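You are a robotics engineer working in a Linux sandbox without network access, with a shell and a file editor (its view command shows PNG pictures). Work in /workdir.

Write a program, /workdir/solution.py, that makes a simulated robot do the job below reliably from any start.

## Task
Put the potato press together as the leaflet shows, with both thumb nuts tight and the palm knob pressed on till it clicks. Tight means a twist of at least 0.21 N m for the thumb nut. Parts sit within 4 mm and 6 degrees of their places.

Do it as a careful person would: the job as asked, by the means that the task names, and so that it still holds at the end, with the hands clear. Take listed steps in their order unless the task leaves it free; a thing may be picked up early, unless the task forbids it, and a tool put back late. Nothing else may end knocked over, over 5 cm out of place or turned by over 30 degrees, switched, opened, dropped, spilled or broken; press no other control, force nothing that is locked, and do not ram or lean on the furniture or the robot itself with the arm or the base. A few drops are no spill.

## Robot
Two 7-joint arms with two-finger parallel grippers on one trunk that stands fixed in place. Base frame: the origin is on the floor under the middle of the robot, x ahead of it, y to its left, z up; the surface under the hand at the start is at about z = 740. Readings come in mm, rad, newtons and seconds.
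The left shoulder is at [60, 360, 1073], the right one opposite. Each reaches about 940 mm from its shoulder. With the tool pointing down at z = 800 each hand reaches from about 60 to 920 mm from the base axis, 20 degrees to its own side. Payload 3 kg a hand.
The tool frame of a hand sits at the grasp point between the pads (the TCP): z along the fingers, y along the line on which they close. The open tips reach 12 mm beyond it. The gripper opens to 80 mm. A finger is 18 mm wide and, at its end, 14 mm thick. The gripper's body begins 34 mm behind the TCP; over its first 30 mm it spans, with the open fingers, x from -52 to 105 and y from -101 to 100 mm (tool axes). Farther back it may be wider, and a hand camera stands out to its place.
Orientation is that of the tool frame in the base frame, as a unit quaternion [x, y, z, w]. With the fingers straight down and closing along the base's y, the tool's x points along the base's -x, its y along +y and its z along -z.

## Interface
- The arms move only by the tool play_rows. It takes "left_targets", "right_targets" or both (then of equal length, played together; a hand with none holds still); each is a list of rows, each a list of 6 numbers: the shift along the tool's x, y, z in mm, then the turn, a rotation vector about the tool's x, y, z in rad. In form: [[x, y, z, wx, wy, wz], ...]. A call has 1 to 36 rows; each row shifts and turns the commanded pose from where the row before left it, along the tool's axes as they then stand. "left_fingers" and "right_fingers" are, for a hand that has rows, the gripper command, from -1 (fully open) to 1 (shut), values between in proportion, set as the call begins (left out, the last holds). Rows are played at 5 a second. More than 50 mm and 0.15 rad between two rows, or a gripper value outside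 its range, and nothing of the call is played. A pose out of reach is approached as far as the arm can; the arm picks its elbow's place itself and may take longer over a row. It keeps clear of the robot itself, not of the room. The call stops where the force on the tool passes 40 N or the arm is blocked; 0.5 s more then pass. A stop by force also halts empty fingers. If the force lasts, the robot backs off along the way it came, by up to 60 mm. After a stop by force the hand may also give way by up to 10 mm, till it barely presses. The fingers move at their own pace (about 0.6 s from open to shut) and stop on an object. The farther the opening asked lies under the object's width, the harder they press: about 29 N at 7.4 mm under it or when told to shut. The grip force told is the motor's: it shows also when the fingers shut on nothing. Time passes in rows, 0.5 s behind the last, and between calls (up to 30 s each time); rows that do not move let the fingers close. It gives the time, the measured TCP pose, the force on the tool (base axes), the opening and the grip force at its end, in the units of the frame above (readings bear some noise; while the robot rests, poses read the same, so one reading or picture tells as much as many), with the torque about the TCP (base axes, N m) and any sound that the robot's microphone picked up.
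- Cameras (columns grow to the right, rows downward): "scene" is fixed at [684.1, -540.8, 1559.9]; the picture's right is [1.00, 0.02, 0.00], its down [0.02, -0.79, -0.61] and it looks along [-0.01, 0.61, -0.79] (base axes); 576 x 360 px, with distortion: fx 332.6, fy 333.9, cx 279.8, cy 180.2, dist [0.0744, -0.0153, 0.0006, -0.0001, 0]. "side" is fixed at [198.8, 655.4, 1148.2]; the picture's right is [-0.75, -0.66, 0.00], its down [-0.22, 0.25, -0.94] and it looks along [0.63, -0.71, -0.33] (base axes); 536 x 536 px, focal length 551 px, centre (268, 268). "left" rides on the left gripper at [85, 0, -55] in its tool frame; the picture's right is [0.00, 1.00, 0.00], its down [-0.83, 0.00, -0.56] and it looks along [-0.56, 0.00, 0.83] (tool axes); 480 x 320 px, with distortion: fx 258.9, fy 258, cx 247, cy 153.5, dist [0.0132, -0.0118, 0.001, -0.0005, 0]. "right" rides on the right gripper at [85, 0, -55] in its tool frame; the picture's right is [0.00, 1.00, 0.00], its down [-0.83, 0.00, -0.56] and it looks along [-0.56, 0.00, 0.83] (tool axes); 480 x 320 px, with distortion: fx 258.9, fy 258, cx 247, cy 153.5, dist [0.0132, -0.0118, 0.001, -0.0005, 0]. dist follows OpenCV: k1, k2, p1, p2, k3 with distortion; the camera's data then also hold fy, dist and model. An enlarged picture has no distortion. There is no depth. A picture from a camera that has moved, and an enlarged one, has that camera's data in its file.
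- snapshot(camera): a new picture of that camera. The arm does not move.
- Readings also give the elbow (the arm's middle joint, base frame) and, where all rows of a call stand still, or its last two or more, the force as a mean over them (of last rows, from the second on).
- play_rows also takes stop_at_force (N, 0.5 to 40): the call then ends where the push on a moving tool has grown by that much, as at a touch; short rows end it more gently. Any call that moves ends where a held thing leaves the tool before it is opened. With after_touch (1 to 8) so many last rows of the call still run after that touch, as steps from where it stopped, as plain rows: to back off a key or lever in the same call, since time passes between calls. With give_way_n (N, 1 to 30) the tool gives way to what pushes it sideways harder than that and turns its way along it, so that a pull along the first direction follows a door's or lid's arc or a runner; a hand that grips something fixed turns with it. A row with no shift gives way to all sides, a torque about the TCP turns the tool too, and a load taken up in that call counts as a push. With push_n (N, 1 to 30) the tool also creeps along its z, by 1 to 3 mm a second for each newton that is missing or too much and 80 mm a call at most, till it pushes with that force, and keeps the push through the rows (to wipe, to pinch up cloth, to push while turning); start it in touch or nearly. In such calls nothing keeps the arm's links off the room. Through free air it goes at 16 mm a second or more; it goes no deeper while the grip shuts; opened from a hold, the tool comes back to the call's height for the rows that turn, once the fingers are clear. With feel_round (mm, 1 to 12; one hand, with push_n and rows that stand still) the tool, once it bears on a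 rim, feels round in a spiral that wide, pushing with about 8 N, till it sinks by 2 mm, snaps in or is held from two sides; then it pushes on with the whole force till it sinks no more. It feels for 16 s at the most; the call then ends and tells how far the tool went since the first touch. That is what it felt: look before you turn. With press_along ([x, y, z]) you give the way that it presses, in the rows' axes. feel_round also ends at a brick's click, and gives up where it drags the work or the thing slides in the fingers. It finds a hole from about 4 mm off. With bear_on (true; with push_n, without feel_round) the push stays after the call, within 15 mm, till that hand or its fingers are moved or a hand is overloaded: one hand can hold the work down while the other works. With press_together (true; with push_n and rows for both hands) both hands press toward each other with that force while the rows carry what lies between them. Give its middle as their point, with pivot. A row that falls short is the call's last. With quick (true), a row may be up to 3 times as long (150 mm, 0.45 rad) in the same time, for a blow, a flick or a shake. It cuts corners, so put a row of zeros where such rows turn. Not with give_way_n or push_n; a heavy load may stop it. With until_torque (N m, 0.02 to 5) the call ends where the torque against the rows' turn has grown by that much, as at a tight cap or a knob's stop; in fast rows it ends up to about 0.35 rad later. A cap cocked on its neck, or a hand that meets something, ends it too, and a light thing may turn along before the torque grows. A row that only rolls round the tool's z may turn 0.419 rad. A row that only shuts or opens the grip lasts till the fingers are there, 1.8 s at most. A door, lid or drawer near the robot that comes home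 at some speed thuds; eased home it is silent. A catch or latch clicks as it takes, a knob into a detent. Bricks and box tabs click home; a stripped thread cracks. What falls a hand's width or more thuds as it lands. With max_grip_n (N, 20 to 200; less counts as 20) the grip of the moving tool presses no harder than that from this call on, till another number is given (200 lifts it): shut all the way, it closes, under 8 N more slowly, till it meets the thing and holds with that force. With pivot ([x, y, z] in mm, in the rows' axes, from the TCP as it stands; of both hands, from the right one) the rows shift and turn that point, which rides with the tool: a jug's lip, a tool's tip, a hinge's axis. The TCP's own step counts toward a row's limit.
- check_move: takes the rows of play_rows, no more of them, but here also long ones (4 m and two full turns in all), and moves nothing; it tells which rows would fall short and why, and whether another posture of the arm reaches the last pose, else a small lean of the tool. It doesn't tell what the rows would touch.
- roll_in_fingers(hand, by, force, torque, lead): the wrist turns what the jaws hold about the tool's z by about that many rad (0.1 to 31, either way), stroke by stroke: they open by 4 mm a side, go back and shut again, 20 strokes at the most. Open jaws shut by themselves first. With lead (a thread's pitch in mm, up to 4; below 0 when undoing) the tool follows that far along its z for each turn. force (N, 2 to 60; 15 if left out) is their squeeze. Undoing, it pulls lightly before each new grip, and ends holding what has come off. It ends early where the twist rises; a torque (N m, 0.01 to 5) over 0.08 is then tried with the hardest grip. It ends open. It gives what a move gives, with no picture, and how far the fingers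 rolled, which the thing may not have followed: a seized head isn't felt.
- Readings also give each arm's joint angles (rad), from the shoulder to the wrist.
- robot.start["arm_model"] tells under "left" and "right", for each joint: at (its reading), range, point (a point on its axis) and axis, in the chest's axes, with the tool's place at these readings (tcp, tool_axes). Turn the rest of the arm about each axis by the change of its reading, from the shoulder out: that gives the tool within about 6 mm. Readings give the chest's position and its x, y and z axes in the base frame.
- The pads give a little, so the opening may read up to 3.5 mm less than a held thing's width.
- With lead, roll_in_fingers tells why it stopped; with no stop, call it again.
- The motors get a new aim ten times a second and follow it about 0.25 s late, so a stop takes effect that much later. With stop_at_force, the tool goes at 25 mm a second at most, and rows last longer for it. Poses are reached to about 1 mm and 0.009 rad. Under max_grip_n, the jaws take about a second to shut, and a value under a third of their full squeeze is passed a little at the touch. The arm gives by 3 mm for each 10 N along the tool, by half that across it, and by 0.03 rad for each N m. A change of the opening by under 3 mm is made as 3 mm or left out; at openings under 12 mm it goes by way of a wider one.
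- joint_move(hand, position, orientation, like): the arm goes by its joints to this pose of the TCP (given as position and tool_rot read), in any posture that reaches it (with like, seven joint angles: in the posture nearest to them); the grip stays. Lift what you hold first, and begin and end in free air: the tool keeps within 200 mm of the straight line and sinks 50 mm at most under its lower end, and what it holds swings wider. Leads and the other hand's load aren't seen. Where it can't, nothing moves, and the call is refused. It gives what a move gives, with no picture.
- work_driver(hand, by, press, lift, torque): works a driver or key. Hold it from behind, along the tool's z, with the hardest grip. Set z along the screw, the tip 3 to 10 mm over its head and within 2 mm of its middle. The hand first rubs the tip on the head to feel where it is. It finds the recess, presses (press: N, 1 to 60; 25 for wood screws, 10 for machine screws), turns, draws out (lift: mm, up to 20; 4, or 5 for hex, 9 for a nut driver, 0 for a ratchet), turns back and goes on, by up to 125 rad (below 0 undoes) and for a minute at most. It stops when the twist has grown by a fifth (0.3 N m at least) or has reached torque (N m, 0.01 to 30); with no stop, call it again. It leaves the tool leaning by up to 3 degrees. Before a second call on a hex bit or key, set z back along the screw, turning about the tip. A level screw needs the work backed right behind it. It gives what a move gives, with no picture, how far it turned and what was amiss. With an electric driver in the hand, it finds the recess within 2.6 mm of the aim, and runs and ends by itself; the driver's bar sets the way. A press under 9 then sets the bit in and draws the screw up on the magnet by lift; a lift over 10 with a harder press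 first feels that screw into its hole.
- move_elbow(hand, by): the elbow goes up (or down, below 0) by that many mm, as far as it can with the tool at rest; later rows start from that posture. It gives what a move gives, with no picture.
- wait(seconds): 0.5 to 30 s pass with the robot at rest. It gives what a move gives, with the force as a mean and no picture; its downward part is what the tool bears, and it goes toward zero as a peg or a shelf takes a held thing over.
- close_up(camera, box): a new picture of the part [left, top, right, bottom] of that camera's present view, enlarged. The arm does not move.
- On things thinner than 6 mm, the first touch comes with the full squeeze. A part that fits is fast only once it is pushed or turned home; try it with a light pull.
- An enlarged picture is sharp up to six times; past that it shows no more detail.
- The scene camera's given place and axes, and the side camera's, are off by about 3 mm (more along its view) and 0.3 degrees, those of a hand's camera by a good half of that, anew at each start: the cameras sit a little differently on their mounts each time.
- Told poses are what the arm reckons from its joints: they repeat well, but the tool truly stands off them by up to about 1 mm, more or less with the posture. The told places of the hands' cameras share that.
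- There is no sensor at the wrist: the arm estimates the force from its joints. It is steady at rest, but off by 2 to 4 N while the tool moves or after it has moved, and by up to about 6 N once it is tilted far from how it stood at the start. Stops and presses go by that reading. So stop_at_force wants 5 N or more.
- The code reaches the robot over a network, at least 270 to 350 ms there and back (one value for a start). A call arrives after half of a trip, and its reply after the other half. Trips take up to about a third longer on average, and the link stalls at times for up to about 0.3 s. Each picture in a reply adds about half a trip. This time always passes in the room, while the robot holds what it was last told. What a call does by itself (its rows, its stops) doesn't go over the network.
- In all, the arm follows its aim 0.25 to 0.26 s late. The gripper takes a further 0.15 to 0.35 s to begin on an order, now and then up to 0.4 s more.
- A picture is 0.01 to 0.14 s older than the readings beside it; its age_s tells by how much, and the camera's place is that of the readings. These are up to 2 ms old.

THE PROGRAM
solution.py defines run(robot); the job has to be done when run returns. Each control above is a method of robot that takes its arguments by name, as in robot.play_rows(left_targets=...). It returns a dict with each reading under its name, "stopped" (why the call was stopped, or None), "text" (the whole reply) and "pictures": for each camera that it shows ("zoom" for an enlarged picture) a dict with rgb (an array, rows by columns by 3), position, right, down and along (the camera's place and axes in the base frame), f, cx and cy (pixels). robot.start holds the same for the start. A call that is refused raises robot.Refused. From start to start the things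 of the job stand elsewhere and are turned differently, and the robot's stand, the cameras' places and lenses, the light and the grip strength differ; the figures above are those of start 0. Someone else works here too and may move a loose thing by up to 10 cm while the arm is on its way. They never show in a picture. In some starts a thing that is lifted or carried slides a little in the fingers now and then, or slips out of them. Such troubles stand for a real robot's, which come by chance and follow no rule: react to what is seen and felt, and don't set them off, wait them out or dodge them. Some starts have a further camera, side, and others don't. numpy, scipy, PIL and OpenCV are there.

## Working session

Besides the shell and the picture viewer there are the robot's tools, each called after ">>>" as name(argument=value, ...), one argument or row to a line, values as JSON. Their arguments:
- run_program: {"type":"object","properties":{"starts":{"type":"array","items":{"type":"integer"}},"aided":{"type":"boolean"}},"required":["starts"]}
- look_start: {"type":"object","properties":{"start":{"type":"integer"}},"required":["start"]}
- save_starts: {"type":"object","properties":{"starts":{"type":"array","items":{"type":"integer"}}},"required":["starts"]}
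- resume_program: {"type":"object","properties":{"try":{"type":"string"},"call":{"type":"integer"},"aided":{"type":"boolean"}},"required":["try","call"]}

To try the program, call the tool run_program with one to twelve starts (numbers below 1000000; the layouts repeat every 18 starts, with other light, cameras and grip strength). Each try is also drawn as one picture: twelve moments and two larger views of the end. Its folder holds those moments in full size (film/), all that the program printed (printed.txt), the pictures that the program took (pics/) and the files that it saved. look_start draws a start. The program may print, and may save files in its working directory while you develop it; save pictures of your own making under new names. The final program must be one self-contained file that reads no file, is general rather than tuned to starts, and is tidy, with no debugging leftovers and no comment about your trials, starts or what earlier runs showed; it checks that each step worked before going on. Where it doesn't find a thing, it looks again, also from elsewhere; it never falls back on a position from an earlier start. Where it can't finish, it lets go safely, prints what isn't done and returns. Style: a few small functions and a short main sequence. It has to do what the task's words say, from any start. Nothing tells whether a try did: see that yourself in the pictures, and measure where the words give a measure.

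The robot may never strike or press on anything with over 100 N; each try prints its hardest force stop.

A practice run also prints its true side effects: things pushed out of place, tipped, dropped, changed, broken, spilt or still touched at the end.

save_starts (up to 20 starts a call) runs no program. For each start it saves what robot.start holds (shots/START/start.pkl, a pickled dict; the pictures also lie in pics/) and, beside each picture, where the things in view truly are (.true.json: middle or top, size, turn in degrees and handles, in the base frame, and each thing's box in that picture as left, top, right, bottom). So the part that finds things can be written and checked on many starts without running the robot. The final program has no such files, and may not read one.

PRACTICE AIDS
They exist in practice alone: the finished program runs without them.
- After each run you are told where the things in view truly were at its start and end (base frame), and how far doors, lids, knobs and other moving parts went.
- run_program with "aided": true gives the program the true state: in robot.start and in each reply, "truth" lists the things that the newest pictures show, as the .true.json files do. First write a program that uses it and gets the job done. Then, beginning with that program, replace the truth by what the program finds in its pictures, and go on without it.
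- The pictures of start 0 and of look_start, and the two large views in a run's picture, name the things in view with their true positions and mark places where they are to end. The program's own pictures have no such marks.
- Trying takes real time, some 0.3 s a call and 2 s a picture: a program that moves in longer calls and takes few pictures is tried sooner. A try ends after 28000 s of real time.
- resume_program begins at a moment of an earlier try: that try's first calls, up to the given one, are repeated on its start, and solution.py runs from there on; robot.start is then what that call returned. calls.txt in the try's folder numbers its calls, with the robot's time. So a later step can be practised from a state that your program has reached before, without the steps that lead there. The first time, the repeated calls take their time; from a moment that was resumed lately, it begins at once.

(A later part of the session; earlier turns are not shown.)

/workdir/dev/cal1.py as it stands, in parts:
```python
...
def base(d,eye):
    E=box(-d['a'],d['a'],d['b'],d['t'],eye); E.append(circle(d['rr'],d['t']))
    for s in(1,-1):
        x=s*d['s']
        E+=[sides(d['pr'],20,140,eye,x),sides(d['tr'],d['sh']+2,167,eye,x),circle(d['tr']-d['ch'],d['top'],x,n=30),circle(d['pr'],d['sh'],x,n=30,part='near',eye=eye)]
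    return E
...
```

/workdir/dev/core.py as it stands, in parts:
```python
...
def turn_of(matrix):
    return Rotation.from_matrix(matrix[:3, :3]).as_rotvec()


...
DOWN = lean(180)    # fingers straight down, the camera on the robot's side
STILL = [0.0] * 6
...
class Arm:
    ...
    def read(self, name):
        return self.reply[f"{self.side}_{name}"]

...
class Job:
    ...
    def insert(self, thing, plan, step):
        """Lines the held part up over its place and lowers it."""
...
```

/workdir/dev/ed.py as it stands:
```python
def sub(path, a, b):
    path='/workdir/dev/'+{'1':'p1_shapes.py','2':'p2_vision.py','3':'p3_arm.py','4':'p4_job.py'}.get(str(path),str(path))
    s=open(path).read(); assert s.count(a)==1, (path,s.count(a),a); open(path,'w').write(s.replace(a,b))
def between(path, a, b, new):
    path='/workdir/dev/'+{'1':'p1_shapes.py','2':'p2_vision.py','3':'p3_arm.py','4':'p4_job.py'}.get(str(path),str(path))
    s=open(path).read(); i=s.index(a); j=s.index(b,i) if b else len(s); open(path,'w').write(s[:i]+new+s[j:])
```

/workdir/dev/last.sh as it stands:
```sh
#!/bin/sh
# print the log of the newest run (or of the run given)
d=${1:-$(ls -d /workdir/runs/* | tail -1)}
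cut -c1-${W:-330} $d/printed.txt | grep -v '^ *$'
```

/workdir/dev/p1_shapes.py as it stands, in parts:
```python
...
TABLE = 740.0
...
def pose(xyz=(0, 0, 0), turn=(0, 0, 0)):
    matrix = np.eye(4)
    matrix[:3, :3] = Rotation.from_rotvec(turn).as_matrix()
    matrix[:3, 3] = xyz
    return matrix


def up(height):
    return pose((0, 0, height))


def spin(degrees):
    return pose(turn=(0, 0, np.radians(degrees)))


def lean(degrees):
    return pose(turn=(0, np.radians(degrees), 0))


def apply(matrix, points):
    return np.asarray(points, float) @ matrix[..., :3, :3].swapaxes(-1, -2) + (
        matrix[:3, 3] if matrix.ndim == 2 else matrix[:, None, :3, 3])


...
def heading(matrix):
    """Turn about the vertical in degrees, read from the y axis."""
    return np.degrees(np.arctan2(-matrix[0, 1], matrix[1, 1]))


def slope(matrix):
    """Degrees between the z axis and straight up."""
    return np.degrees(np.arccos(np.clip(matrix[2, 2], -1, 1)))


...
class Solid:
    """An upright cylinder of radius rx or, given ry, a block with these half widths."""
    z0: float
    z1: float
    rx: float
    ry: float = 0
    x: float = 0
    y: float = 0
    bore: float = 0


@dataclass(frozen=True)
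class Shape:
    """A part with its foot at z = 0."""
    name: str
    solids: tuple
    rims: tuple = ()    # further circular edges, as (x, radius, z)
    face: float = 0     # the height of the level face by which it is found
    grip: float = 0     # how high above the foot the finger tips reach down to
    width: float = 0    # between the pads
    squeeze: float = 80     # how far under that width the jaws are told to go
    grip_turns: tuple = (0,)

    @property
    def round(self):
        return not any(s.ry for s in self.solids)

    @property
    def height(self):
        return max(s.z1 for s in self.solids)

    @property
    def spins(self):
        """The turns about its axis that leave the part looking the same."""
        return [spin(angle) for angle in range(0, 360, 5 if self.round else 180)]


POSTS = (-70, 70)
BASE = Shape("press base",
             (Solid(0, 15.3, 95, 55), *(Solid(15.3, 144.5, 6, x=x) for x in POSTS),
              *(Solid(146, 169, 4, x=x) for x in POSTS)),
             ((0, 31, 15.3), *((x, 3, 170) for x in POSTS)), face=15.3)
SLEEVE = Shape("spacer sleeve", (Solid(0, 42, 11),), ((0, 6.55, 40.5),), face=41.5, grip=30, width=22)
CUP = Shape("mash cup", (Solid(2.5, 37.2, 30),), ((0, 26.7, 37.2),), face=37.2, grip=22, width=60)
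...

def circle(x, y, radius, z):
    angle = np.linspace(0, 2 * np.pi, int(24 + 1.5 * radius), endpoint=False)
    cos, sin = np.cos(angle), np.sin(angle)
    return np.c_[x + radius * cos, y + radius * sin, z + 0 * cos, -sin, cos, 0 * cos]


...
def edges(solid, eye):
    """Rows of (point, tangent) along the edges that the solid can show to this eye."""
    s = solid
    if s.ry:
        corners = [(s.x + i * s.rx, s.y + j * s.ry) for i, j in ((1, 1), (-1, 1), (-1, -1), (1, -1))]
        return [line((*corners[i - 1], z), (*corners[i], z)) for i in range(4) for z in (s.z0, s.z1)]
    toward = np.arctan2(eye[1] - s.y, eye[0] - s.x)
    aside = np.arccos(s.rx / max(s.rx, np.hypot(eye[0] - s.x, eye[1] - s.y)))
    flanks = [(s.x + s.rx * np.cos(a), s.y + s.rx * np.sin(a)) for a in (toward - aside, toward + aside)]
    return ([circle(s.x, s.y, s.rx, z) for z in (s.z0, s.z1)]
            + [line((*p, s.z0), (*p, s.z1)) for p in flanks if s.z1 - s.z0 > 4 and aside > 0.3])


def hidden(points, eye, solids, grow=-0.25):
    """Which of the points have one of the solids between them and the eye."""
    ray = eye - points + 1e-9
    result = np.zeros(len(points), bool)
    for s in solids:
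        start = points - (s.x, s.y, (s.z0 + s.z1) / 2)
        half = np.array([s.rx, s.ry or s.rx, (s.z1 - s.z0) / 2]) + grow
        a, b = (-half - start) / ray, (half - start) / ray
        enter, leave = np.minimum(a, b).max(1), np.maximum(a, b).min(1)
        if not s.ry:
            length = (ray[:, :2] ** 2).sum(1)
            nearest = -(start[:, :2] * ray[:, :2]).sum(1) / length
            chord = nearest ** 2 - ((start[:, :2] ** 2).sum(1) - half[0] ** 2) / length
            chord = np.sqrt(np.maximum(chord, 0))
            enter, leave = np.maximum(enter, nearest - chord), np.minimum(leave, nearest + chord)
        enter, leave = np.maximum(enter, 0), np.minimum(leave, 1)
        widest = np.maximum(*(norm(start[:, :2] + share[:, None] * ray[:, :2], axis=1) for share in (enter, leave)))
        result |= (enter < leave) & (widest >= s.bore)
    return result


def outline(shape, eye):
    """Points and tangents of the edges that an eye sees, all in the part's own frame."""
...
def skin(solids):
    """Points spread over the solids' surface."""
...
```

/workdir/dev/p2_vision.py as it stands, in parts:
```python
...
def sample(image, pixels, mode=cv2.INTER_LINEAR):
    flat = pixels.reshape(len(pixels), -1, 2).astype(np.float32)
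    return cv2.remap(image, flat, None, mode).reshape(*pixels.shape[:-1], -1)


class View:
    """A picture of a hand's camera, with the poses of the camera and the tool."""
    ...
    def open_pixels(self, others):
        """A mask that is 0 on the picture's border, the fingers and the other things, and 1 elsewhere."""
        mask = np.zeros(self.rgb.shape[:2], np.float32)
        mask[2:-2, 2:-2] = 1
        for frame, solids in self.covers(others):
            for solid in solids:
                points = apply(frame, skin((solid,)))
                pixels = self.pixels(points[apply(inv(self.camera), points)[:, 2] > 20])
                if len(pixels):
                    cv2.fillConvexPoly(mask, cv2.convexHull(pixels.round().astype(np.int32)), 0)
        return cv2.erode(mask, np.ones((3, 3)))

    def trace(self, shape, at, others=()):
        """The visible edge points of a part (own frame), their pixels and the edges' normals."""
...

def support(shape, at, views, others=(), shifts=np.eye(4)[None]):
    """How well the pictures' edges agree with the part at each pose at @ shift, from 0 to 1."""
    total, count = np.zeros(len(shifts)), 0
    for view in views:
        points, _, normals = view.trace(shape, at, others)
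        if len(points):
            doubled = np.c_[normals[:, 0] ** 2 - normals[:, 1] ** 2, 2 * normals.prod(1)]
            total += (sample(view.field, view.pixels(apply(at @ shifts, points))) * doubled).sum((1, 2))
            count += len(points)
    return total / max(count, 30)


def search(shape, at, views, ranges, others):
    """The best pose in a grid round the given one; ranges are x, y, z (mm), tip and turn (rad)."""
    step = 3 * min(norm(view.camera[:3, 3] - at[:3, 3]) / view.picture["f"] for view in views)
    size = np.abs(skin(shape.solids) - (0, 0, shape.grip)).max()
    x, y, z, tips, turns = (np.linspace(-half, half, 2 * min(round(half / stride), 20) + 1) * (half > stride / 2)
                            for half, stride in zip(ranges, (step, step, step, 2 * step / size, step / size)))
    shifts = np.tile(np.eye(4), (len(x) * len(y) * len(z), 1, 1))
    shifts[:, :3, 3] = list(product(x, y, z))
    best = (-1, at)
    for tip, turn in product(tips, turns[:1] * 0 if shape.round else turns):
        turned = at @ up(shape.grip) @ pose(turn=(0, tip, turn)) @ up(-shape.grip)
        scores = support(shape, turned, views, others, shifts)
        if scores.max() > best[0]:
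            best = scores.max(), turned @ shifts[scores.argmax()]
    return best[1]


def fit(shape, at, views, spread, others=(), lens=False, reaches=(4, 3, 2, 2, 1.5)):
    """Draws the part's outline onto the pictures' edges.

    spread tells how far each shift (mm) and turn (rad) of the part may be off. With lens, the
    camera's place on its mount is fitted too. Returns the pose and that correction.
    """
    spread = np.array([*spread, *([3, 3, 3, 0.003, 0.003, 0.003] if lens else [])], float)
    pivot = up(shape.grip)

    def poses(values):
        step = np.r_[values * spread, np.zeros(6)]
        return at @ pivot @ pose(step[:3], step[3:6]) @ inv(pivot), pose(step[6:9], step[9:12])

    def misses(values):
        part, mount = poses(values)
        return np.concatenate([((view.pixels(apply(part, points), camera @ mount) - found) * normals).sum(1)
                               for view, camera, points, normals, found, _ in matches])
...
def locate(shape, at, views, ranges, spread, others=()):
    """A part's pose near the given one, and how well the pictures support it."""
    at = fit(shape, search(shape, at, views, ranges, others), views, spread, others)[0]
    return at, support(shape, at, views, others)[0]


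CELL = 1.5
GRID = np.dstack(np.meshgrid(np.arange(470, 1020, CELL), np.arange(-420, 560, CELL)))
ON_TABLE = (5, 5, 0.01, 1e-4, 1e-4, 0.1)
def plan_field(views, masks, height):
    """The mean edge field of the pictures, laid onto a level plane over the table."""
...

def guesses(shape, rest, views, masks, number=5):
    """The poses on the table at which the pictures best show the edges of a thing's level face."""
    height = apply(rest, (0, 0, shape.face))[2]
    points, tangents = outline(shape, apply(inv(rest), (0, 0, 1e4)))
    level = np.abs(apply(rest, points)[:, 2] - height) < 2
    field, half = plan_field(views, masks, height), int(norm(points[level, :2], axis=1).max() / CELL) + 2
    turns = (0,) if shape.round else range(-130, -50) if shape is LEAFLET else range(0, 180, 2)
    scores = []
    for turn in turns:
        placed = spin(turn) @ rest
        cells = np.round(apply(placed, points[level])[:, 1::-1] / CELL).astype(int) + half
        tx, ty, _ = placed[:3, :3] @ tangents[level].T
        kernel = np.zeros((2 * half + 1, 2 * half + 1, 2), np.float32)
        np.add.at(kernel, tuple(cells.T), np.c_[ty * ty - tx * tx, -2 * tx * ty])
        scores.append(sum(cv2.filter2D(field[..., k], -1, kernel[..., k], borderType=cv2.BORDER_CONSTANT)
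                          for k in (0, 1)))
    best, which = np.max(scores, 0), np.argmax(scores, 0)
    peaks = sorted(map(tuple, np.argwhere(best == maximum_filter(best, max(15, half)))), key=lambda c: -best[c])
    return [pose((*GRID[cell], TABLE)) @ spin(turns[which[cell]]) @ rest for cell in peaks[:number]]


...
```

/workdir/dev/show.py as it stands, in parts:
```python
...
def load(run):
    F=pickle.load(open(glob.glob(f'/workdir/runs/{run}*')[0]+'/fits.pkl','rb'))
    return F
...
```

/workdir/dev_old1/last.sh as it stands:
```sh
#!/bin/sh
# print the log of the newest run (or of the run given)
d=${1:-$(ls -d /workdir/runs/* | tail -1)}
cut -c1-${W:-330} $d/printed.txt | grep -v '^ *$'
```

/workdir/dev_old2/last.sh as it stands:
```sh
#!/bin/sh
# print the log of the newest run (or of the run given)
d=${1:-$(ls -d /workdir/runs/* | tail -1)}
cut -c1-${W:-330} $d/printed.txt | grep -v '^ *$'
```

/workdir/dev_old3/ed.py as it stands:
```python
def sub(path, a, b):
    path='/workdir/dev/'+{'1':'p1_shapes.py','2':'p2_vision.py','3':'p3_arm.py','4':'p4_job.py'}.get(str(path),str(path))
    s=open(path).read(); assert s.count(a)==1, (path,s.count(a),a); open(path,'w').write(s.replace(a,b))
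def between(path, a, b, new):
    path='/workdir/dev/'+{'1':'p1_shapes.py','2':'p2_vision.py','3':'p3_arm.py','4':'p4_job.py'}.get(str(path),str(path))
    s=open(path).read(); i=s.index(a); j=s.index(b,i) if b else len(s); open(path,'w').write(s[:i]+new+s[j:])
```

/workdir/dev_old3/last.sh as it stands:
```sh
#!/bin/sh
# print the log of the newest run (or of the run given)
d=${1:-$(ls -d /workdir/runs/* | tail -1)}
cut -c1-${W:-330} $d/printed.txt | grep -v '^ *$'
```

View /workdir/pics/a.png

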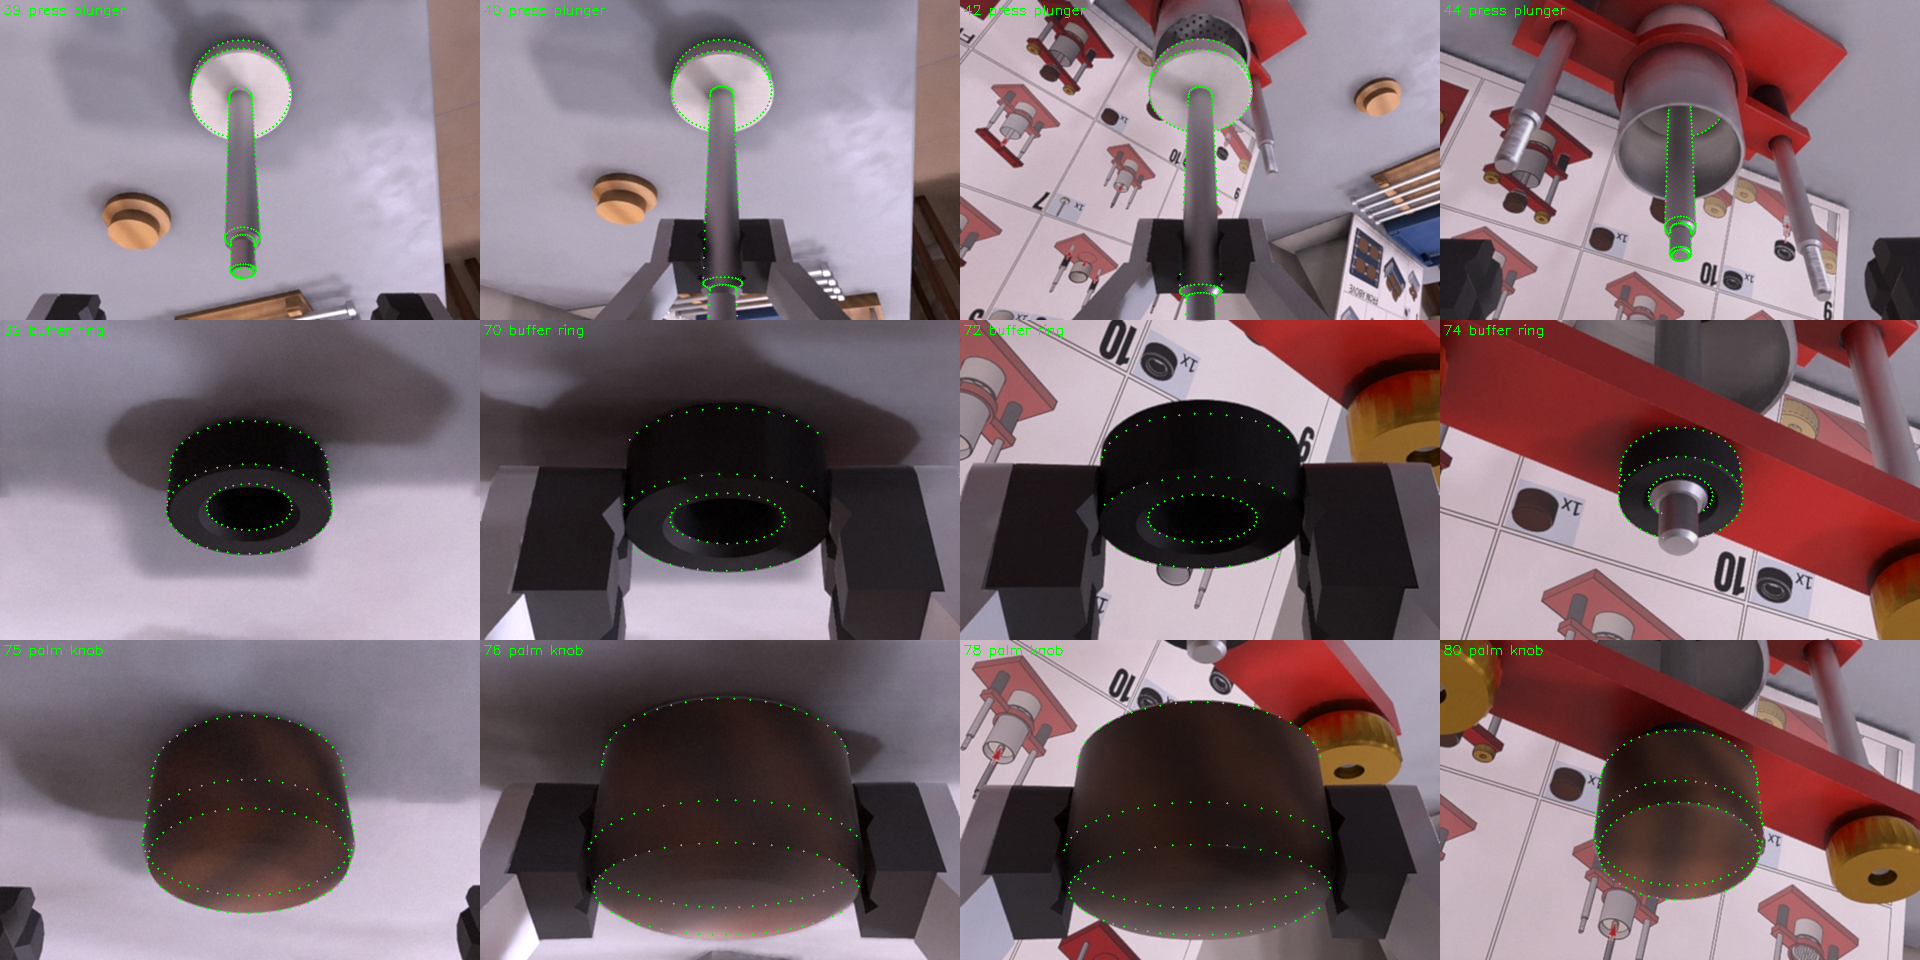

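```bash
cd /workdir/dev && python3 - <<'E'
from ed import *
sub(1,'''    bore: float = 0

''','''    bore: float = 0
    top: float = 0      # the radius of the upper edge, where that is rounded off

''')
sub(1,'''    grip_turns: tuple = (0,)
''','''    grip_turns: tuple = (0,)
    falls: tuple = ()   # the tilts at which it may lie after a fall, if they matter
''')
between(1,'SLEEVE = Shape','def circle','''SLEEVE = Shape("spacer sleeve", (Solid(0, 42, 11),), ((0, 6.55, 40.5), (0, 6.55, 1.5)),
               face=41.5, grip=30, width=22, falls=(90,))
CUP = Shape("mash cup", (Solid(2.5, 37.2, 30),), ((0, 26.7, 37.2), (0, 27.7, 0)),
            face=37.2, grip=22, width=60, falls=(90, 180))
CRADLE = Shape("hopper cradle",
               (Solid(0, 12, 37, bore=31), Solid(0, 12, 24.5, 12.4, -59.5), Solid(0, 12, 24.5, 12.4, 59.5)),
               ((0, 32, 12), (0, 28, 0), *((x, 7.2, z) for x in POSTS for z in (0, 12))),
               face=12, grip=1.5, width=74, grip_turns=(40, -40), falls=(180,))
DISC = Shape("ricing disc", (Solid(0.4, 1.9, 29.6),), face=1.9, grip=-2.5, width=59)
TUBE = Shape("hopper tube", (Solid(0, 59.5, 29.9, bore=28),), ((0, 27.9, 60), (0, 27.9, 0)),
             face=60, grip=42, width=60, falls=(90,))
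PLUNGER = Shape("press plunger", (Solid(0, 10, 26), Solid(10, 101.5, 6), Solid(103, 114.2, 4)),
                ((0, 3.2, 115),), face=10, grip=82, width=12, falls=(102,))
BRIDGE = Shape("bridge bar", (Solid(0, 12, 86, 14),), ((0, 7, 12), *((x, 4.5, 12) for x in POSTS)),
               face=12, grip=1.5, width=28)
NUT = Shape("thumb nut", (Solid(4.3, 15.2, 14), Solid(0, 4.3, 8)), ((0, 4.3, 15.2), (0, 4.3, 0)),
            face=15.2, grip=4, width=30, falls=(180,))
RING = Shape("buffer ring", (Solid(0.5, 8.5, 13),), ((0, 6.75, 7.6),), face=8.3, grip=1.5, width=26, squeeze=1.6)
KNOB = Shape("palm knob", (Solid(1.7, 22.4, 21, top=19.45),), ((0, 4.2, 0),),
             face=22.4, grip=5, width=42, falls=(180,))
REST = Shape("disc rest", (Solid(0, 20, 25),), face=20)
LEAFLET = Shape("leaflet", (Solid(-1, 0, 210, 148, y=148),))


def stands(shape):
    """The ways in which a thing is laid out on the table."""
    if shape is LEAFLET:
        return [pose((0, 0, 5), (np.radians(60), 0, 0))]
    return [up(REST.face)] if shape is DISC else [up(0)]


def landings(shape):
    """The ways in which a part may lie after a fall, on the table or on the plate of the base."""
    return [up(floor - apply(lean(tilt), skin(shape.solids))[:, 2].min() * (tilt > 0)) @ lean(tilt)
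            for tilt in (0, *shape.falls) for floor in (0, BASE.face)]


''')
sub(1,'[circle(s.x, s.y, s.rx, z) for z in (s.z0, s.z1)]\n            +','[circle(s.x, s.y, s.rx, s.z0), circle(s.x, s.y, s.top or s.rx, s.z1)]\n            +')
sub(1,'''def hidden(points''','''def on_side(at):
    return 45 < slope(at) < 135


def levelled(shape, at):
    """A level frame with the part's heading, at the point where the fingers take it."""
    return pose(apply(at, (0, 0, shape.grip))) @ spin(heading(at))


def hidden(points''')

between(2,'def search(','def fit(','''def search(shape, at, views, ranges, others):
    """The best pose in a grid round the given one; ranges are x, y, z (mm), tip and turn (rad)."""
    step = 3 * min(norm(view.camera[:3, 3] - at[:3, 3]) / view.picture["f"] for view in views)
    size = np.abs(skin(shape.solids) - (0, 0, shape.grip)).max()
    x, y, z, tips, turns = (np.linspace(-half, half, 2 * min(round(half / stride), 20) + 1) * (half > stride / 2)
                            for half, stride in zip(ranges, (step, step, step, 2 * step / size, step / size)))
    shifts = np.tile(np.eye(4), (len(x) * len(y) * len(z), 1, 1))
    shifts[:, :3, 3] = list(product(x, y, z))
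    best, frame = (-1, at), levelled(shape, at)
    for tip, turn in product(tips, (0,) if shape.round and not on_side(at) else turns):
        turned = pose(turn=(0, tip, turn)) @ inv(frame) @ at
        poses = frame @ shifts @ turned
        scores = support(shape, frame @ turned, views, others, poses)
        if scores.max() > best[0]:
            best = scores.max(), poses[scores.argmax()]
    return best[1]


''')
between(2,'def support(','def search(','''def support(shape, at, views, others=(), nearby=None):
    """How well the pictures' edges agree with the part at a pose, or at each of some nearby: 0 to 1."""
    total, count = np.zeros(() if nearby is None else len(nearby)), 0
    for view in views:
        points, _, normals = view.trace(shape, at, others)
        if len(points):
            doubled = np.c_[normals[:, 0] ** 2 - normals[:, 1] ** 2, 2 * normals.prod(1)]
            pixels = view.pixels(apply(at if nearby is None else nearby, points))
            total += (sample(view.field, pixels) * doubled).sum((-1, -2))
            count += len(points)
    return total / max(count, 30)


''')
sub(2,'    pivot = up(shape.grip)\n','    frame = levelled(shape, at)\n')
sub(2,'return at @ pivot @ pose(step[:3], step[3:6]) @ inv(pivot), pose','return frame @ pose(step[:3], step[3:6]) @ inv(frame) @ at, pose')
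sub(2,'return at, support(shape, at, views, others)[0]','return at, support(shape, at, views, others)')
sub(2,'''            for solid in solids:
                points''','''            for solid in solids[solids is BASE.solids:]:
                points''')
between(2,'def guesses(',None,'''def guesses(shape, rest, views, masks, number):
    """The poses on the table at which the pictures best show the edges of a thing's level face."""
    points, tangents = outline(shape, apply(inv(rest), (0, 0, 1e4)))
    heights = apply(rest, points)[:, 2]
    height = apply(rest, (0, 0, shape.face if slope(rest) < 75 else shape.solids[0].z0))[2]
    level = np.abs(heights - height) < (99 if on_side(rest) else 2)
    field, half = plan_field(views, masks, height), int(norm(points[level], axis=1).max() / CELL) + 2
    turns = (range(-130, -50) if shape is LEAFLET else range(0, 360, 4) if on_side(rest)
             else (0,) if shape.round else range(0, 180, 2))
    scores = []
    for turn in turns:
        placed = spin(turn) @ rest
        cells = np.round(apply(placed, points[level])[:, 1::-1] / CELL).astype(int) + half
        tx, ty, _ = placed[:3, :3] @ tangents[level].T
        kernel = np.zeros((2 * half + 1, 2 * half + 1, 2), np.float32)
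        np.add.at(kernel, tuple(cells.T), np.c_[ty * ty - tx * tx, -2 * tx * ty])
        scores.append(sum(cv2.filter2D(field[..., k], -1, kernel[..., k], borderType=cv2.BORDER_CONSTANT)
                          for k in (0, 1)))
    best, which = np.max(scores, 0), np.argmax(scores, 0)
    peaks = sorted(map(tuple, np.argwhere(best == maximum_filter(best, max(15, half)))), key=lambda c: -best[c])
    return [pose((*GRID[cell], TABLE)) @ spin(turns[which[cell]]) @ rest for cell in peaks[:number]]
''')
E
cat p1_shapes.py p2_vision.py > /tmp/c12.py; cat > /tmp/t1.py <<'E'
import sys,pickle,time,glob; sys.path.insert(0,'/tmp')
from c12 import *
SH={s.name:s for s in list(globals().values()) if isinstance(s,Shape)}
for run,tag,names in (('017_start43','tipped',['spacer sleeve','press plunger']),('017_start47','tipped',['mash cup']),('012_start37','survey',['spacer sleeve']),('015_start45','survey',['hopper tube'])):
    K=[k for k in pickle.load(open(f'/workdir/runs/{run}/kept.pkl','rb')) if k[0]==tag]
    k=K[min(1,len(K)-1)]
    vs=[View(*v) for v in k[2]]
    print(run,len(vs),[(t['name'],t['centre'],t['tilt']) for kk in K for t in kk[3] or () if t['name'] in names and t['tilt']>40])
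    masks=[v.open_pixels([]) for v in vs]
    for n in names:
        s=SH[n]; t0=time.time()
        rest=landings(s)[2]
        for at in guesses(s,rest,vs,masks,8):
            b,sc=locate(s,at,vs,(12,12,0,0,0.3),ON_TABLE)
            print('  ',n,apply(at,(0,0,s.height/2)).round(),heading(at).round(),'->',apply(b,(0,0,s.height/2)).round(),heading(b).round(),sc.round(2))
        print(time.time()-t0)
E
python3 /tmp/t1.py
```

```text
017_start43 8 [('spacer sleeve', [510.0, 344.0, 751.0], 90), ('press plunger', [569.0, -46.0, 756.0], 102)]
   spacer sleeve [637. 138. 751.] 88.0 -> [637. 134. 751.] 90.0 0.34
   spacer sleeve [637. 138. 751.] -92.0 -> [637. 144. 751.] -91.0 0.34
   spacer sleeve [634.  28. 751.] 88.0 -> [634.  25. 751.] 88.0 0.4
   spacer sleeve [634.  29. 751.] -92.0 -> [634.  25. 751.] -92.0 0.36
   spacer sleeve [561. 151. 751.] 80.0 -> [562. 146. 751.] 82.0 0.22
   spacer sleeve [561. 150. 751.] -100.0 -> [563. 150. 751.] -99.0 0.24
   spacer sleeve [512. 348. 751.] 144.0 -> [511. 344. 751.] 135.0 0.59
   spacer sleeve [511. 348. 751.] -36.0 -> [511. 344. 751.] -45.0 0.59
4.294420957565308
   press plunger [851. -75. 756.] -92.0 -> [861. -76. 756.] -83.0 0.2
   press plunger [692. 536. 756.] -176.0 -> [704. 545. 756.] 177.0 0.28
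   press plunger [851. -79. 756.] 88.0 -> [860. -83. 756.] 84.0 0.18
   press plunger [694. 517. 756.] 4.0 -> [694. 522. 756.] 6.0 0.24
   press plunger [ 578. -394.  756.] -176.0 -> [ 578. -397.  756.] -157.0 0.15
   press plunger [545.  39. 756.] 88.0 -> [565.  39. 756.] 106.0 0.22
   press plunger [515. 316. 756.] 116.0 -> [523. 324. 756.] 132.0 0.24
   press plunger [556. -90. 756.] 88.0 -> [554. -76. 756.] 68.0 0.13
5.192974805831909
017_start47 8 [('mash cup', [706.0, 236.0, 770.0], 90)]
   mash cup [715. 473. 770.] 92.0 -> [717. 463. 770.] 83.0 0.37
   mash cup [715. 509. 770.] -88.0 -> [726. 523. 770.] -108.0 0.37
   mash cup [717. 473. 770.] -92.0 -> [717. 465. 770.] -104.0 0.39
   mash cup [715. 539. 770.] -88.0 -> [724. 554. 770.] -106.0 0.34
   mash cup [663. 509. 770.] -88.0 -> [668. 523. 770.] -100.0 0.39
   mash cup [661. 539. 770.] -92.0 -> [666. 526. 770.] -94.0 0.38
   mash cup [663. 506. 770.] 92.0 -> [666. 493. 770.] 90.0 0.41
   mash cup [663. 473. 770.] 88.0 -> [667. 464. 770.] 90.0 0.36
4.645864248275757
012_start37 8 [('spacer sleeve', [779.0, 126.0, 751.0], 90), ('spacer sleeve', [779.0, 126.0, 751.0], 90)]
   spacer sleeve [609.  52. 751.] 92.0 -> [608.  61. 751.] 92.0 0.33
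   spacer sleeve [609.  53. 751.] -88.0 -> [608.  61. 751.] -87.0 0.33
   spacer sleeve [613. -57. 751.] 92.0 -> [614. -54. 751.] 89.0 0.42
   spacer sleeve [613. -57. 751.] -88.0 -> [614. -53. 751.] -90.0 0.43
   spacer sleeve [ 615. -200.  751.] -144.0 -> [ 612. -199.  751.] -143.0 0.32
   spacer sleeve [ 615. -200.  751.] 40.0 -> [ 613. -201.  751.] 44.0 0.34
   spacer sleeve [ 777. -240.  751.] -80.0 -> [ 781. -239.  751.] -89.0 0.35
   spacer sleeve [ 775. -240.  751.] 100.0 -> [ 776. -240.  751.] 77.0 0.38
4.149684190750122
015_start45 8 [('hopper tube', [793.0, 215.0, 770.0], 90), ('hopper tube', [793.0, 215.0, 770.0], 90)]
   hopper tube [715. 443. 770.] -92.0 -> [725. 430. 770.] -106.0 0.22
   hopper tube [715. 442. 770.] 92.0 -> [725. 430. 770.] 74.0 0.22
   hopper tube [663. 476. 770.] -88.0 -> [666. 488. 770.] -90.0 0.25
   hopper tube [662. 475. 770.] 92.0 -> [666. 488. 770.] 90.0 0.25
   hopper tube [779. 471. 770.] 88.0 -> [782. 463. 770.] 87.0 0.15
   hopper tube [ 882. -130.  770.] -0.0 -> [ 897. -122.  770.] 18.0 0.24
   hopper tube [778. 471. 770.] -92.0 -> [788. 462. 770.] -100.0 0.15
   hopper tube [601. 476. 770.] -92.0 -> [599. 488. 770.] -97.0 0.21
3.5089290142059326
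```

```bash
cd /workdir/dev && cat > ik.py <<'E'
import sys,pickle,numpy as np
sys.path.insert(0,'/workdir/dev')
from core import pose,spin,lean,up,inv,turn_of,norm,DOWN
from scipy.optimize import least_squares
S=pickle.load(open('/workdir/shots/0/start.pkl','rb'))
def fk(side,q):
    m=S['arm_model'][side]; T=np.eye(4); pts=[]
    for a,p,d in zip(m['axis'],m['point'],q-np.array(m['at'])):
        pts.append(T[:3,:3]@p+T[:3,3]+S['chest position'])
        T=T@pose(p)@pose(turn=np.array(a)*d)@pose(-np.array(p))
    t=np.eye(4); t[:3,:3]=np.array(m['tool_axes']).T; t[:3,3]=m['tcp']
    return pose(S['chest position'])@T@t,pts
def ik(side,goal,q0=(0,-0.4,0,2.5,0,1,0),w=0.02):
    R=np.array(S['arm_model'][side]['range']); q0=np.array(q0,float)
    def f(q):
        d=inv(goal)@fk(side,q)[0]
        return np.r_[d[:3,3]/100,turn_of(d),w*(q-R.mean(1))/np.ptp(R,axis=1)]
    r=least_squares(f,q0,bounds=(R[:,0]+0.05,R[:,1]-0.05))
    return r.x,norm(r.fun[:6]),np.minimum(r.x-R[:,0],R[:,1]-r.x).min()
if __name__=='__main__':
  for x,z in ((600,1060),(560,1020),(640,1020)):
    print(x,z)
    for side,s in (('right',-1),('left',1)):
        meet=pose((x,0,z))@spin(-90*s)@lean(90); other=pose((x,0,z))@spin(90*s)@lean(90)
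        for n,g in (('give lying',meet@up(14)@lean(90)),('give flipped',meet@up(0)),('give back',meet@up(-80)),('take par',other@spin(180)@up(100)@lean(180)),('take par up',other@up(100)@lean(180)),('take cross',other@spin(10-90*s)@up(30)@lean(180)),('cross far',other@spin(10-90*s)@up(110)@lean(180))):
            q,e,m=ik(side,g); print('  ',side,n,q.round(2),round(e,3),round(m,2),fk(side,q)[1][3].round())
E
python3 ik.py
```

```text
600 1060
   right give lying [ 0.39  0.35  0.26  1.64 -0.09  1.17 -0.91] 0.0 1.38 [ 222. -271. 1342.]
   right give flipped [ 0.05  0.34  0.28  2.05  1.74  1.29 -2.42] 0.0 0.99 [ 239. -328. 1345.]
   right give back [-0.07  0.29  0.23  2.12  1.64  1.42 -2.41] 0.0 0.92 [ 228. -352. 1353.]
   right take par [-0.1   0.28  0.22  2.13  1.62  1.45 -2.41] 0.0 0.91 [ 226. -358. 1354.]
   right take par up [-0.11  0.28  0.23  2.13  1.61  1.44  0.73] 0.0 0.91 [ 226. -359. 1354.]
   right take cross [-0.01  0.32  0.28  2.08  1.7   1.33 -1.02] 0.0 0.96 [ 235. -339. 1348.]
   right cross far [-0.12  0.28  0.22  2.13  1.6   1.46 -1.02] 0.0 0.9 [ 226. -361. 1355.]
   left give lying [ 0.39  0.35  0.26  1.64 -0.09  1.17 -0.91] 0.0 1.38 [ 222.  271. 1342.]
   left give flipped [ 0.05  0.34  0.28  2.05  1.74  1.29 -2.42] 0.0 0.99 [ 239.  328. 1345.]
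   left give back [-0.07  0.29  0.23  2.12  1.64  1.42 -2.41] 0.0 0.92 [ 228.  352. 1353.]
   left take par [-0.1   0.28  0.22  2.13  1.62  1.45 -2.41] 0.0 0.91 [ 226.  358. 1354.]
   left take par up [-0.11  0.28  0.23  2.13  1.61  1.44  0.73] 0.0 0.91 [ 226.  359. 1354.]
   left take cross [-0.02  0.32  0.29  2.08  1.7   1.33 -0.67] 0.0 0.96 [ 235.  339. 1348.]
   left cross far [-0.12  0.28  0.22  2.13  1.6   1.46 -0.67] 0.0 0.9 [ 225.  361. 1355.]
560 1020
   right give lying [ 0.38  0.29  0.29  1.84 -0.09  1.03 -0.87] 0.0 1.2 [ 205. -277. 1354.]
   right give flipped [ 0.07  0.33  0.27  2.17  1.79  1.31 -2.53] 0.0 0.86 [ 235. -325. 1347.]
   right give back [-0.05  0.28  0.22  2.25  1.67  1.43 -2.53] 0.0 0.79 [ 225. -350. 1355.]
   right take par [-0.08  0.27  0.21  2.26  1.64  1.46 -2.53] 0.0 0.78 [ 223. -356. 1356.]
   right take par up [-0.1   0.27  0.23  2.26  1.63  1.45  0.61] 0.0 0.78 [ 223. -358. 1356.]
   right take cross [ 0.    0.31  0.28  2.21  1.74  1.34 -1.14] 0.0 0.83 [ 231. -337. 1350.]
   right cross far [-0.1   0.27  0.21  2.26  1.62  1.47 -1.13] 0.0 0.78 [ 222. -360. 1357.]
   left give lying [ 0.38  0.29  0.29  1.84 -0.09  1.03 -0.87] 0.0 1.2 [ 205.  277. 1354.]
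   left give flipped [ 0.07  0.33  0.27  2.17  1.79  1.31 -2.53] 0.0 0.86 [ 235.  325. 1347.]
   left give back [-0.05  0.28  0.22  2.25  1.67  1.43 -2.53] 0.0 0.79 [ 225.  350. 1355.]
   left take par [-0.08  0.27  0.21  2.26  1.64  1.46 -2.53] 0.0 0.78 [ 223.  356. 1356.]
   left take par up [-0.1   0.27  0.23  2.26  1.63  1.45  0.61] 0.0 0.78 [ 223.  358. 1356.]
   left take cross [-0.    0.31  0.29  2.21  1.74  1.34 -0.79] 0.0 0.83 [ 231.  337. 1350.]
   left cross far [-0.1   0.27  0.21  2.26  1.62  1.47 -0.78] 0.0 0.78 [ 222.  360. 1357.]
640 1020
   right give lying [ 0.4   0.49  0.21  1.53 -0.11  1.14 -0.94] 0.0 1.24 [ 256. -258. 1314.]
   right give flipped [ 0.01  0.52  0.31  1.9   1.69  1.27 -2.43] 0.0 1.14 [ 284. -331. 1309.]
   right give back [-0.12  0.47  0.29  1.97  1.59  1.38 -2.43] 0.0 1.07 [ 275. -362. 1319.]
   right take par [-0.16  0.46  0.29  1.98  1.57  1.41 -2.43] 0.0 1.06 [ 273. -370. 1320.]
   right take par up [-0.15  0.46  0.29  1.98  1.57  1.41  0.71] 0.0 1.06 [ 273. -369. 1320.]
   right take cross [-0.05  0.5   0.32  1.93  1.65  1.3  -1.04] 0.0 1.11 [ 281. -345. 1313.]
   right cross far [-0.17  0.46  0.28  1.98  1.55  1.42 -1.04] 0.0 1.05 [ 272. -373. 1321.]
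   left give lying [ 0.4   0.49  0.21  1.53 -0.11  1.14 -0.94] 0.0 1.24 [ 256.  258. 1314.]
   left give flipped [ 0.01  0.52  0.31  1.9   1.69  1.27 -2.43] 0.0 1.14 [ 284.  331. 1309.]
   left give back [-0.12  0.47  0.29  1.97  1.59  1.38 -2.43] 0.0 1.07 [ 275.  362. 1319.]
   left take par [-0.16  0.46  0.29  1.98  1.57  1.41 -2.43] 0.0 1.06 [ 273.  370. 1320.]
   left take par up [-0.15  0.46  0.29  1.98  1.57  1.41  0.71] 0.0 1.06 [ 273.  369. 1320.]
   left take cross [-0.05  0.5   0.32  1.93  1.65  1.3  -0.69] 0.0 1.11 [ 281.  345. 1313.]
   left cross far [-0.17  0.46  0.28  1.98  1.55  1.42 -0.69] 0.0 1.05 [ 272.  373. 1321.]
```

```bash
cd /workdir && grep -n 'roll_in' runs/015_start49/calls.txt runs/015_start48/calls.txt | cut -c1-200; cat runs/016_start49/solution.py | head -50
```

```text
runs/015_start49/calls.txt:242:242 609.9 s roll_in_fingers
runs/015_start49/calls.txt:243:243 673.3 s roll_in_fingers
runs/015_start49/calls.txt:244:244 739.8 s roll_in_fingers
runs/015_start49/calls.txt:245:245 810.4 s roll_in_fingers
runs/015_start49/calls.txt:246:246 870.6 s roll_in_fingers
runs/015_start49/calls.txt:247:247 942.5 s roll_in_fingers
runs/015_start48/calls.txt:210:210 534.4 s roll_in_fingers
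runs/015_start48/calls.txt:211:211 599.4 s roll_in_fingers
runs/015_start48/calls.txt:212:212 639.3 s roll_in_fingers
runs/015_start48/calls.txt:243:243 775.5 s roll_in_fingers
runs/015_start48/calls.txt:244:244 840.4 s roll_in_fingers
runs/015_start48/calls.txt:245:245 879.1 s roll_in_fingers
"""Puts the potato press together. Lengths are in mm; a pose is a 4 x 4 matrix."""
from dataclasses import dataclass
from itertools import product

import cv2
import numpy as np
from numpy.linalg import inv, norm
from scipy.ndimage import maximum_filter
from scipy.spatial import cKDTree
from scipy.spatial.transform import Rotation

TABLE = 740.0


# ---------------------------------------------------------------- geometry

def pose(xyz=(0, 0, 0), turn=(0, 0, 0)):
    matrix = np.eye(4)
    matrix[:3, :3] = Rotation.from_rotvec(turn).as_matrix()
    matrix[:3, 3] = xyz
    return matrix


def up(height):
    return pose((0, 0, height))


def spin(degrees):
    return pose(turn=(0, 0, np.radians(degrees)))


def lean(degrees):
    return pose(turn=(0, np.radians(degrees), 0))


def apply(matrix, points):
    return np.asarray(points, float) @ matrix[..., :3, :3].swapaxes(-1, -2) + (
        matrix[:3, 3] if matrix.ndim == 2 else matrix[:, None, :3, 3])


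def turn_of(matrix):
    return Rotation.from_matrix(matrix[:3, :3]).as_rotvec()


def heading(matrix):
    """Turn about the vertical in degrees, read from the y axis."""
    return np.degrees(np.arctan2(-matrix[0, 1], matrix[1, 1]))


def slope(matrix):
```

```bash
cd /workdir && cat dev/core.py > solution.py && cat >> solution.py <<'E'


def run(robot):
    st = robot.start
    side = min(("left", "right"), key=lambda s: st[s + "_position"][2])
    def play(rows, **k):
        return robot.play_rows(**{side + "_targets": rows}, **k)
    def nut():
        r = robot.snapshot(camera="scene")
        return [(t['name'][-4:], t['centre'], t.get('turn_deg') or [v for k, v in t.items() if 'turn' in k]) for t in r['truth'] if t['name'] in ('thumb nut', 'press base') and t['centre'][2] > 800]
    r = st
    print(side, st[side + "_position"], st[side + "_joint angles"], nut())
    for grip, z in ((20, 915), (27, 915), (200, 915), (27, 918), (200, 918), (200, 921)):
        q7 = r[side + "_joint angles"][6]
        s = 1 if side == "left" else -1
        # go back to the start of the stroke
        back = (q7 + 1.0) if side == "left" else (0.2 - q7)
        n = int(abs(back) / 0.4) + 1
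        r = play([[0, 0, (r[side + "_position"][2] - z) / n, 0, 0, 0]] * n + [STILL], **{side + "_fingers": -0.15})
        r0 = r
        r = play([[0, 0, 0, 0, 0, -0.3]] * 6 + [STILL])
        base = [robot.wait(seconds=0.5)[side + "_ft_torque"][2] for _ in range(3)]
        r = play([STILL] * 7, max_grip_n=grip, **{side + "_fingers": 1})
        T = []
        for k in range(18):
            r = play([[0, 0, 0, 0, 0, 0.1]])
            T.append(r[side + "_ft_torque"][2])
        w = robot.wait(seconds=3)
        print('grip', grip, r[side + "_finger_force"], r[side + "_gripper_width"], 'z', r[side + "_position"], 'q7', r[side + "_joint angles"][6], 'base', base, 'mean', np.mean(T[4:]).round(3), 'wait', w[side + "_ft_torque"][2])
        print('    ', T, nut())
        r = play([STILL] * 5, **{side + "_fingers": -0.15})
    print(' ' * 3000)
E
python3 -c "import ast;ast.parse(open('solution.py').read())"
```

```text
(no output)
```

>>> resume_program(
  try="015_start49",
  call=244,
  aided=true,
)

```text
start 49: the program ran to its end; ended at 965 s after 163 calls; force stops 0; side effects: none; picture: runs/018_start49/film.png
truly, at the start (base frame, mm): press base middle [767.0, -14.0, 825.0], turned -91.0 degrees; mash cup middle [746.0, 147.0, 759.0], turned 8.0 degrees; spacer sleeve middle [612.0, 364.0, 761.0], turned 134.0 degrees; spacer sleeve middle [635.0, 312.0, 761.0], turned 4.0 degrees; hopper cradle middle [633.0, -95.0, 746.0], turned -90.0 degrees; ricing disc middle [644.0, 244.0, 761.0], turned -98.0 degrees; hopper tube middle [805.0, 297.0, 770.0], turned -159.0 degrees; press plunger middle [639.0, 104.0, 797.0], turned 133.0 degrees; bridge bar middle [540.0, 88.0, 746.0], turned -102.0 degrees; buffer ring middle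 [552.0, -73.0, 744.0], turned 128.0 degrees; thumb nut middle [713.0, -249.0, 747.0], turned -140.0 degrees; thumb nut middle [656.0, -253.0, 747.0], turned 19.0 degrees; palm knob middle [552.0, -269.0, 752.0], turned 16.0 degrees; disc rest middle [644.0, 244.0, 750.0], turned -98.0 degrees; rack rod middle [695.0, 413.0, 762.0], turned 0.0 degrees; rack rod middle [695.0, 446.0, 762.0], turned 0.0 degrees
truly, at the end (base frame, mm): press base middle [767.0, -14.0, 825.0], turned -91.0 degrees; mash cup middle [767.0, -14.0, 769.0], turned -39.0 degrees; spacer sleeve middle [765.0, -84.0, 777.0], turned 130.0 degrees; spacer sleeve middle [768.0, 56.0, 777.0], turned 29.0 degrees; hopper cradle middle [766.0, -15.0, 804.0], turned -91.0 degrees; hopper tube middle [766.0, -14.0, 833.0], turned 160.0 degrees; press plunger middle [766.0, -14.0, 861.0], turned 123.0 degrees; bridge bar middle [767.0, -13.0, 892.0], turned -91.0 degrees; buffer ring middle [552.0, -73.0, 744.0], turned 128.0 degrees; thumb nut middle [765.0, -84.0, 905.0], turned -150.0 degrees; thumb nut middle [656.0, -253.0, 747.0], turned 19.0 degrees; palm knob middle [552.0, -269.0, 752.0], turned 16.0 degrees; press leaflet middle [936.0, -20.0, 873.0], turned -90.0 degrees; disc rest middle [644.0, 244.0, 750.0], turned -98.0 degrees; rack rod middle [695.0, 413.0, 762.0], turned 0.0 degrees; rack rod middle [695.0, 446.0, 762.0], turned 0.0 degrees
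```

```bash
cd /workdir && W=400 dev/last.sh
```

```text
right [765.5, -84.2, 913.4] [0.513, 0.85, -0.209, 1.206, 0.162, 1.101, 1.735] [('base', [767.0, -14.0, 825.0], []), (' nut', [766.0, -84.0, 905.0], [])]
grip 20 21.7 29.6 z [765.3, -84.3, 914.9] q7 1.728 base [0.1, 0.11, 0.11] mean 0.205 wait 0.12
     [0.25, 0.32, 0.19, 0.13, 0.02, 0.33, 0.3, 0.25, 0.01, -0.09, 0.34, 0.27, 0.18, 0.15, 0.24, 0.23, 0.44, 0.2] [('base', [767.0, -14.0, 825.0], []), (' nut', [766.0, -84.0, 905.0], [])]
grip 27 22.9 29.2 z [765.5, -84.5, 915.0] q7 1.733 base [0.06, 0.06, 0.05] mean 0.236 wait 0.13
     [0.36, 0.23, 0.31, 0.25, 0.02, 0.32, 0.4, 0.26, 0.09, 0.03, 0.33, 0.27, 0.22, 0.16, 0.04, 0.49, 0.38, 0.3] [('base', [767.0, -14.0, 825.0], []), (' nut', [766.0, -84.0, 905.0], [])]
grip 200 37.8 29.2 z [765.4, -84.4, 915.2] q7 1.726 base [0.1, 0.08, 0.09] mean 0.344 wait 0.19
     [0.46, 0.3, 0.3, 0.29, 0.09, 0.54, 0.55, 0.45, 0.26, -0.05, 0.47, 0.42, 0.49, 0.32, 0.19, 0.16, 0.59, 0.33] [('base', [767.0, -14.0, 825.0], []), (' nut', [765.0, -84.0, 905.0], [])]
grip 27 24.9 29.2 z [765.2, -83.8, 917.8] q7 1.731 base [0.18, 0.19, 0.19] mean 0.239 wait 0.11
     [0.46, 0.31, 0.29, 0.18, 0.05, 0.5, 0.27, 0.34, -0.05, 0.13, 0.16, 0.46, 0.36, 0.27, 0.13, 0.02, 0.39, 0.31] [('base', [767.0, -14.0, 825.0], []), (' nut', [765.0, -84.0, 905.0], [])]
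grip 200 37.3 28.9 z [765.4, -84.0, 918.6] q7 1.73 base [0.06, 0.08, 0.09] mean 0.334 wait 0.28
     [0.51, 0.43, 0.27, 0.31, 0.23, 0.26, 0.58, 0.42, 0.25, 0.22, 0.09, 0.57, 0.45, 0.15, 0.43, 0.01, 0.58, 0.44] [('base', [767.0, -14.0, 825.0], []), (' nut', [765.0, -84.0, 905.0], [])]
grip 200 38.2 28.6 z [765.4, -84.4, 921.3] q7 1.723 base [0.09, 0.11, 0.09] mean 0.276 wait 0.17
     [0.3, 0.57, 0.33, 0.5, 0.39, 0.27, 0.46, 0.3, 0.16, 0.26, 0.06, 0.44, 0.32, 0.27, 0.16, 0.03, 0.33, 0.42] [('base', [767.0, -14.0, 825.0], []), (' nut', [765.0, -84.0, 905.0], [])]
```

```bash
cd /workdir && for f in runs/01[45]*/printed.txt; do awk '/^[a-z]+ [a-z]+ -?[0-9]+ time/{n=$2} /^   pick/{t=$(NF-2)} /^   down/{if(n=="sleeve") printf "%s/%s ", substr($0,9,22), t}' $f; done | tr -s ' ' | fold -w 220
```

```text
[-70.8 -0.2 98.4] [4/-24.0 [69.3 -0.8 99.3] [3.5,/-6.0 [-69.7 0.5 98.9] [0/-0.0 [69.6 -0.4 98.3] [3.8,/-12.0 [-70.5 -0.4 98.2] [-/-24.0 [ 69.5 -0.7 128.8] [-/-42.0 [-70. 0. 98.6] [0/-6.0 [70.6 0. 98.1] [-0.2/-0.0 [-69.8 
-0.5 98.9] [1/-30.0 [69.5 -0.5 98.5] [3.8,/-42.0 [-70.5 -0.4 98.9] [2/-24.0 [69.9 -0.2 98.8] [-0.7/-6.0 [-70.7 -0.1 98.2] [0/-12.0 [69.9 -0.4 98.4] [0.8,/-0.0 [-69.6 0.3 98.9] [-/-18.0 [69.8 0.1 98.3] [0.9,/-6.0 [-69.7 0
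.3 98.4] [2/-0.0 [69.7 -0.4 99. ] [4.4,/-6.0 [-69.2 0.1 98.3] [0/-0.0 [69.8 -0.4 98.9] [1.3,/-6.0 [-70.2 -0.3 98.4] [0/-6.0 [69.7 -0.1 98.7] [-2.0/-0.0 [-69.7 0.2 98.4] [0/-6.0 [69.5 -0.3 99. ] [3.2,/-6.0 [-70.3 -0.1 98.
7] [0/-24.0 [69.2 -0.6 99.5] [2.3,/-6.0 [-69.9 -0.4 99.2] [-/-6.0 
```

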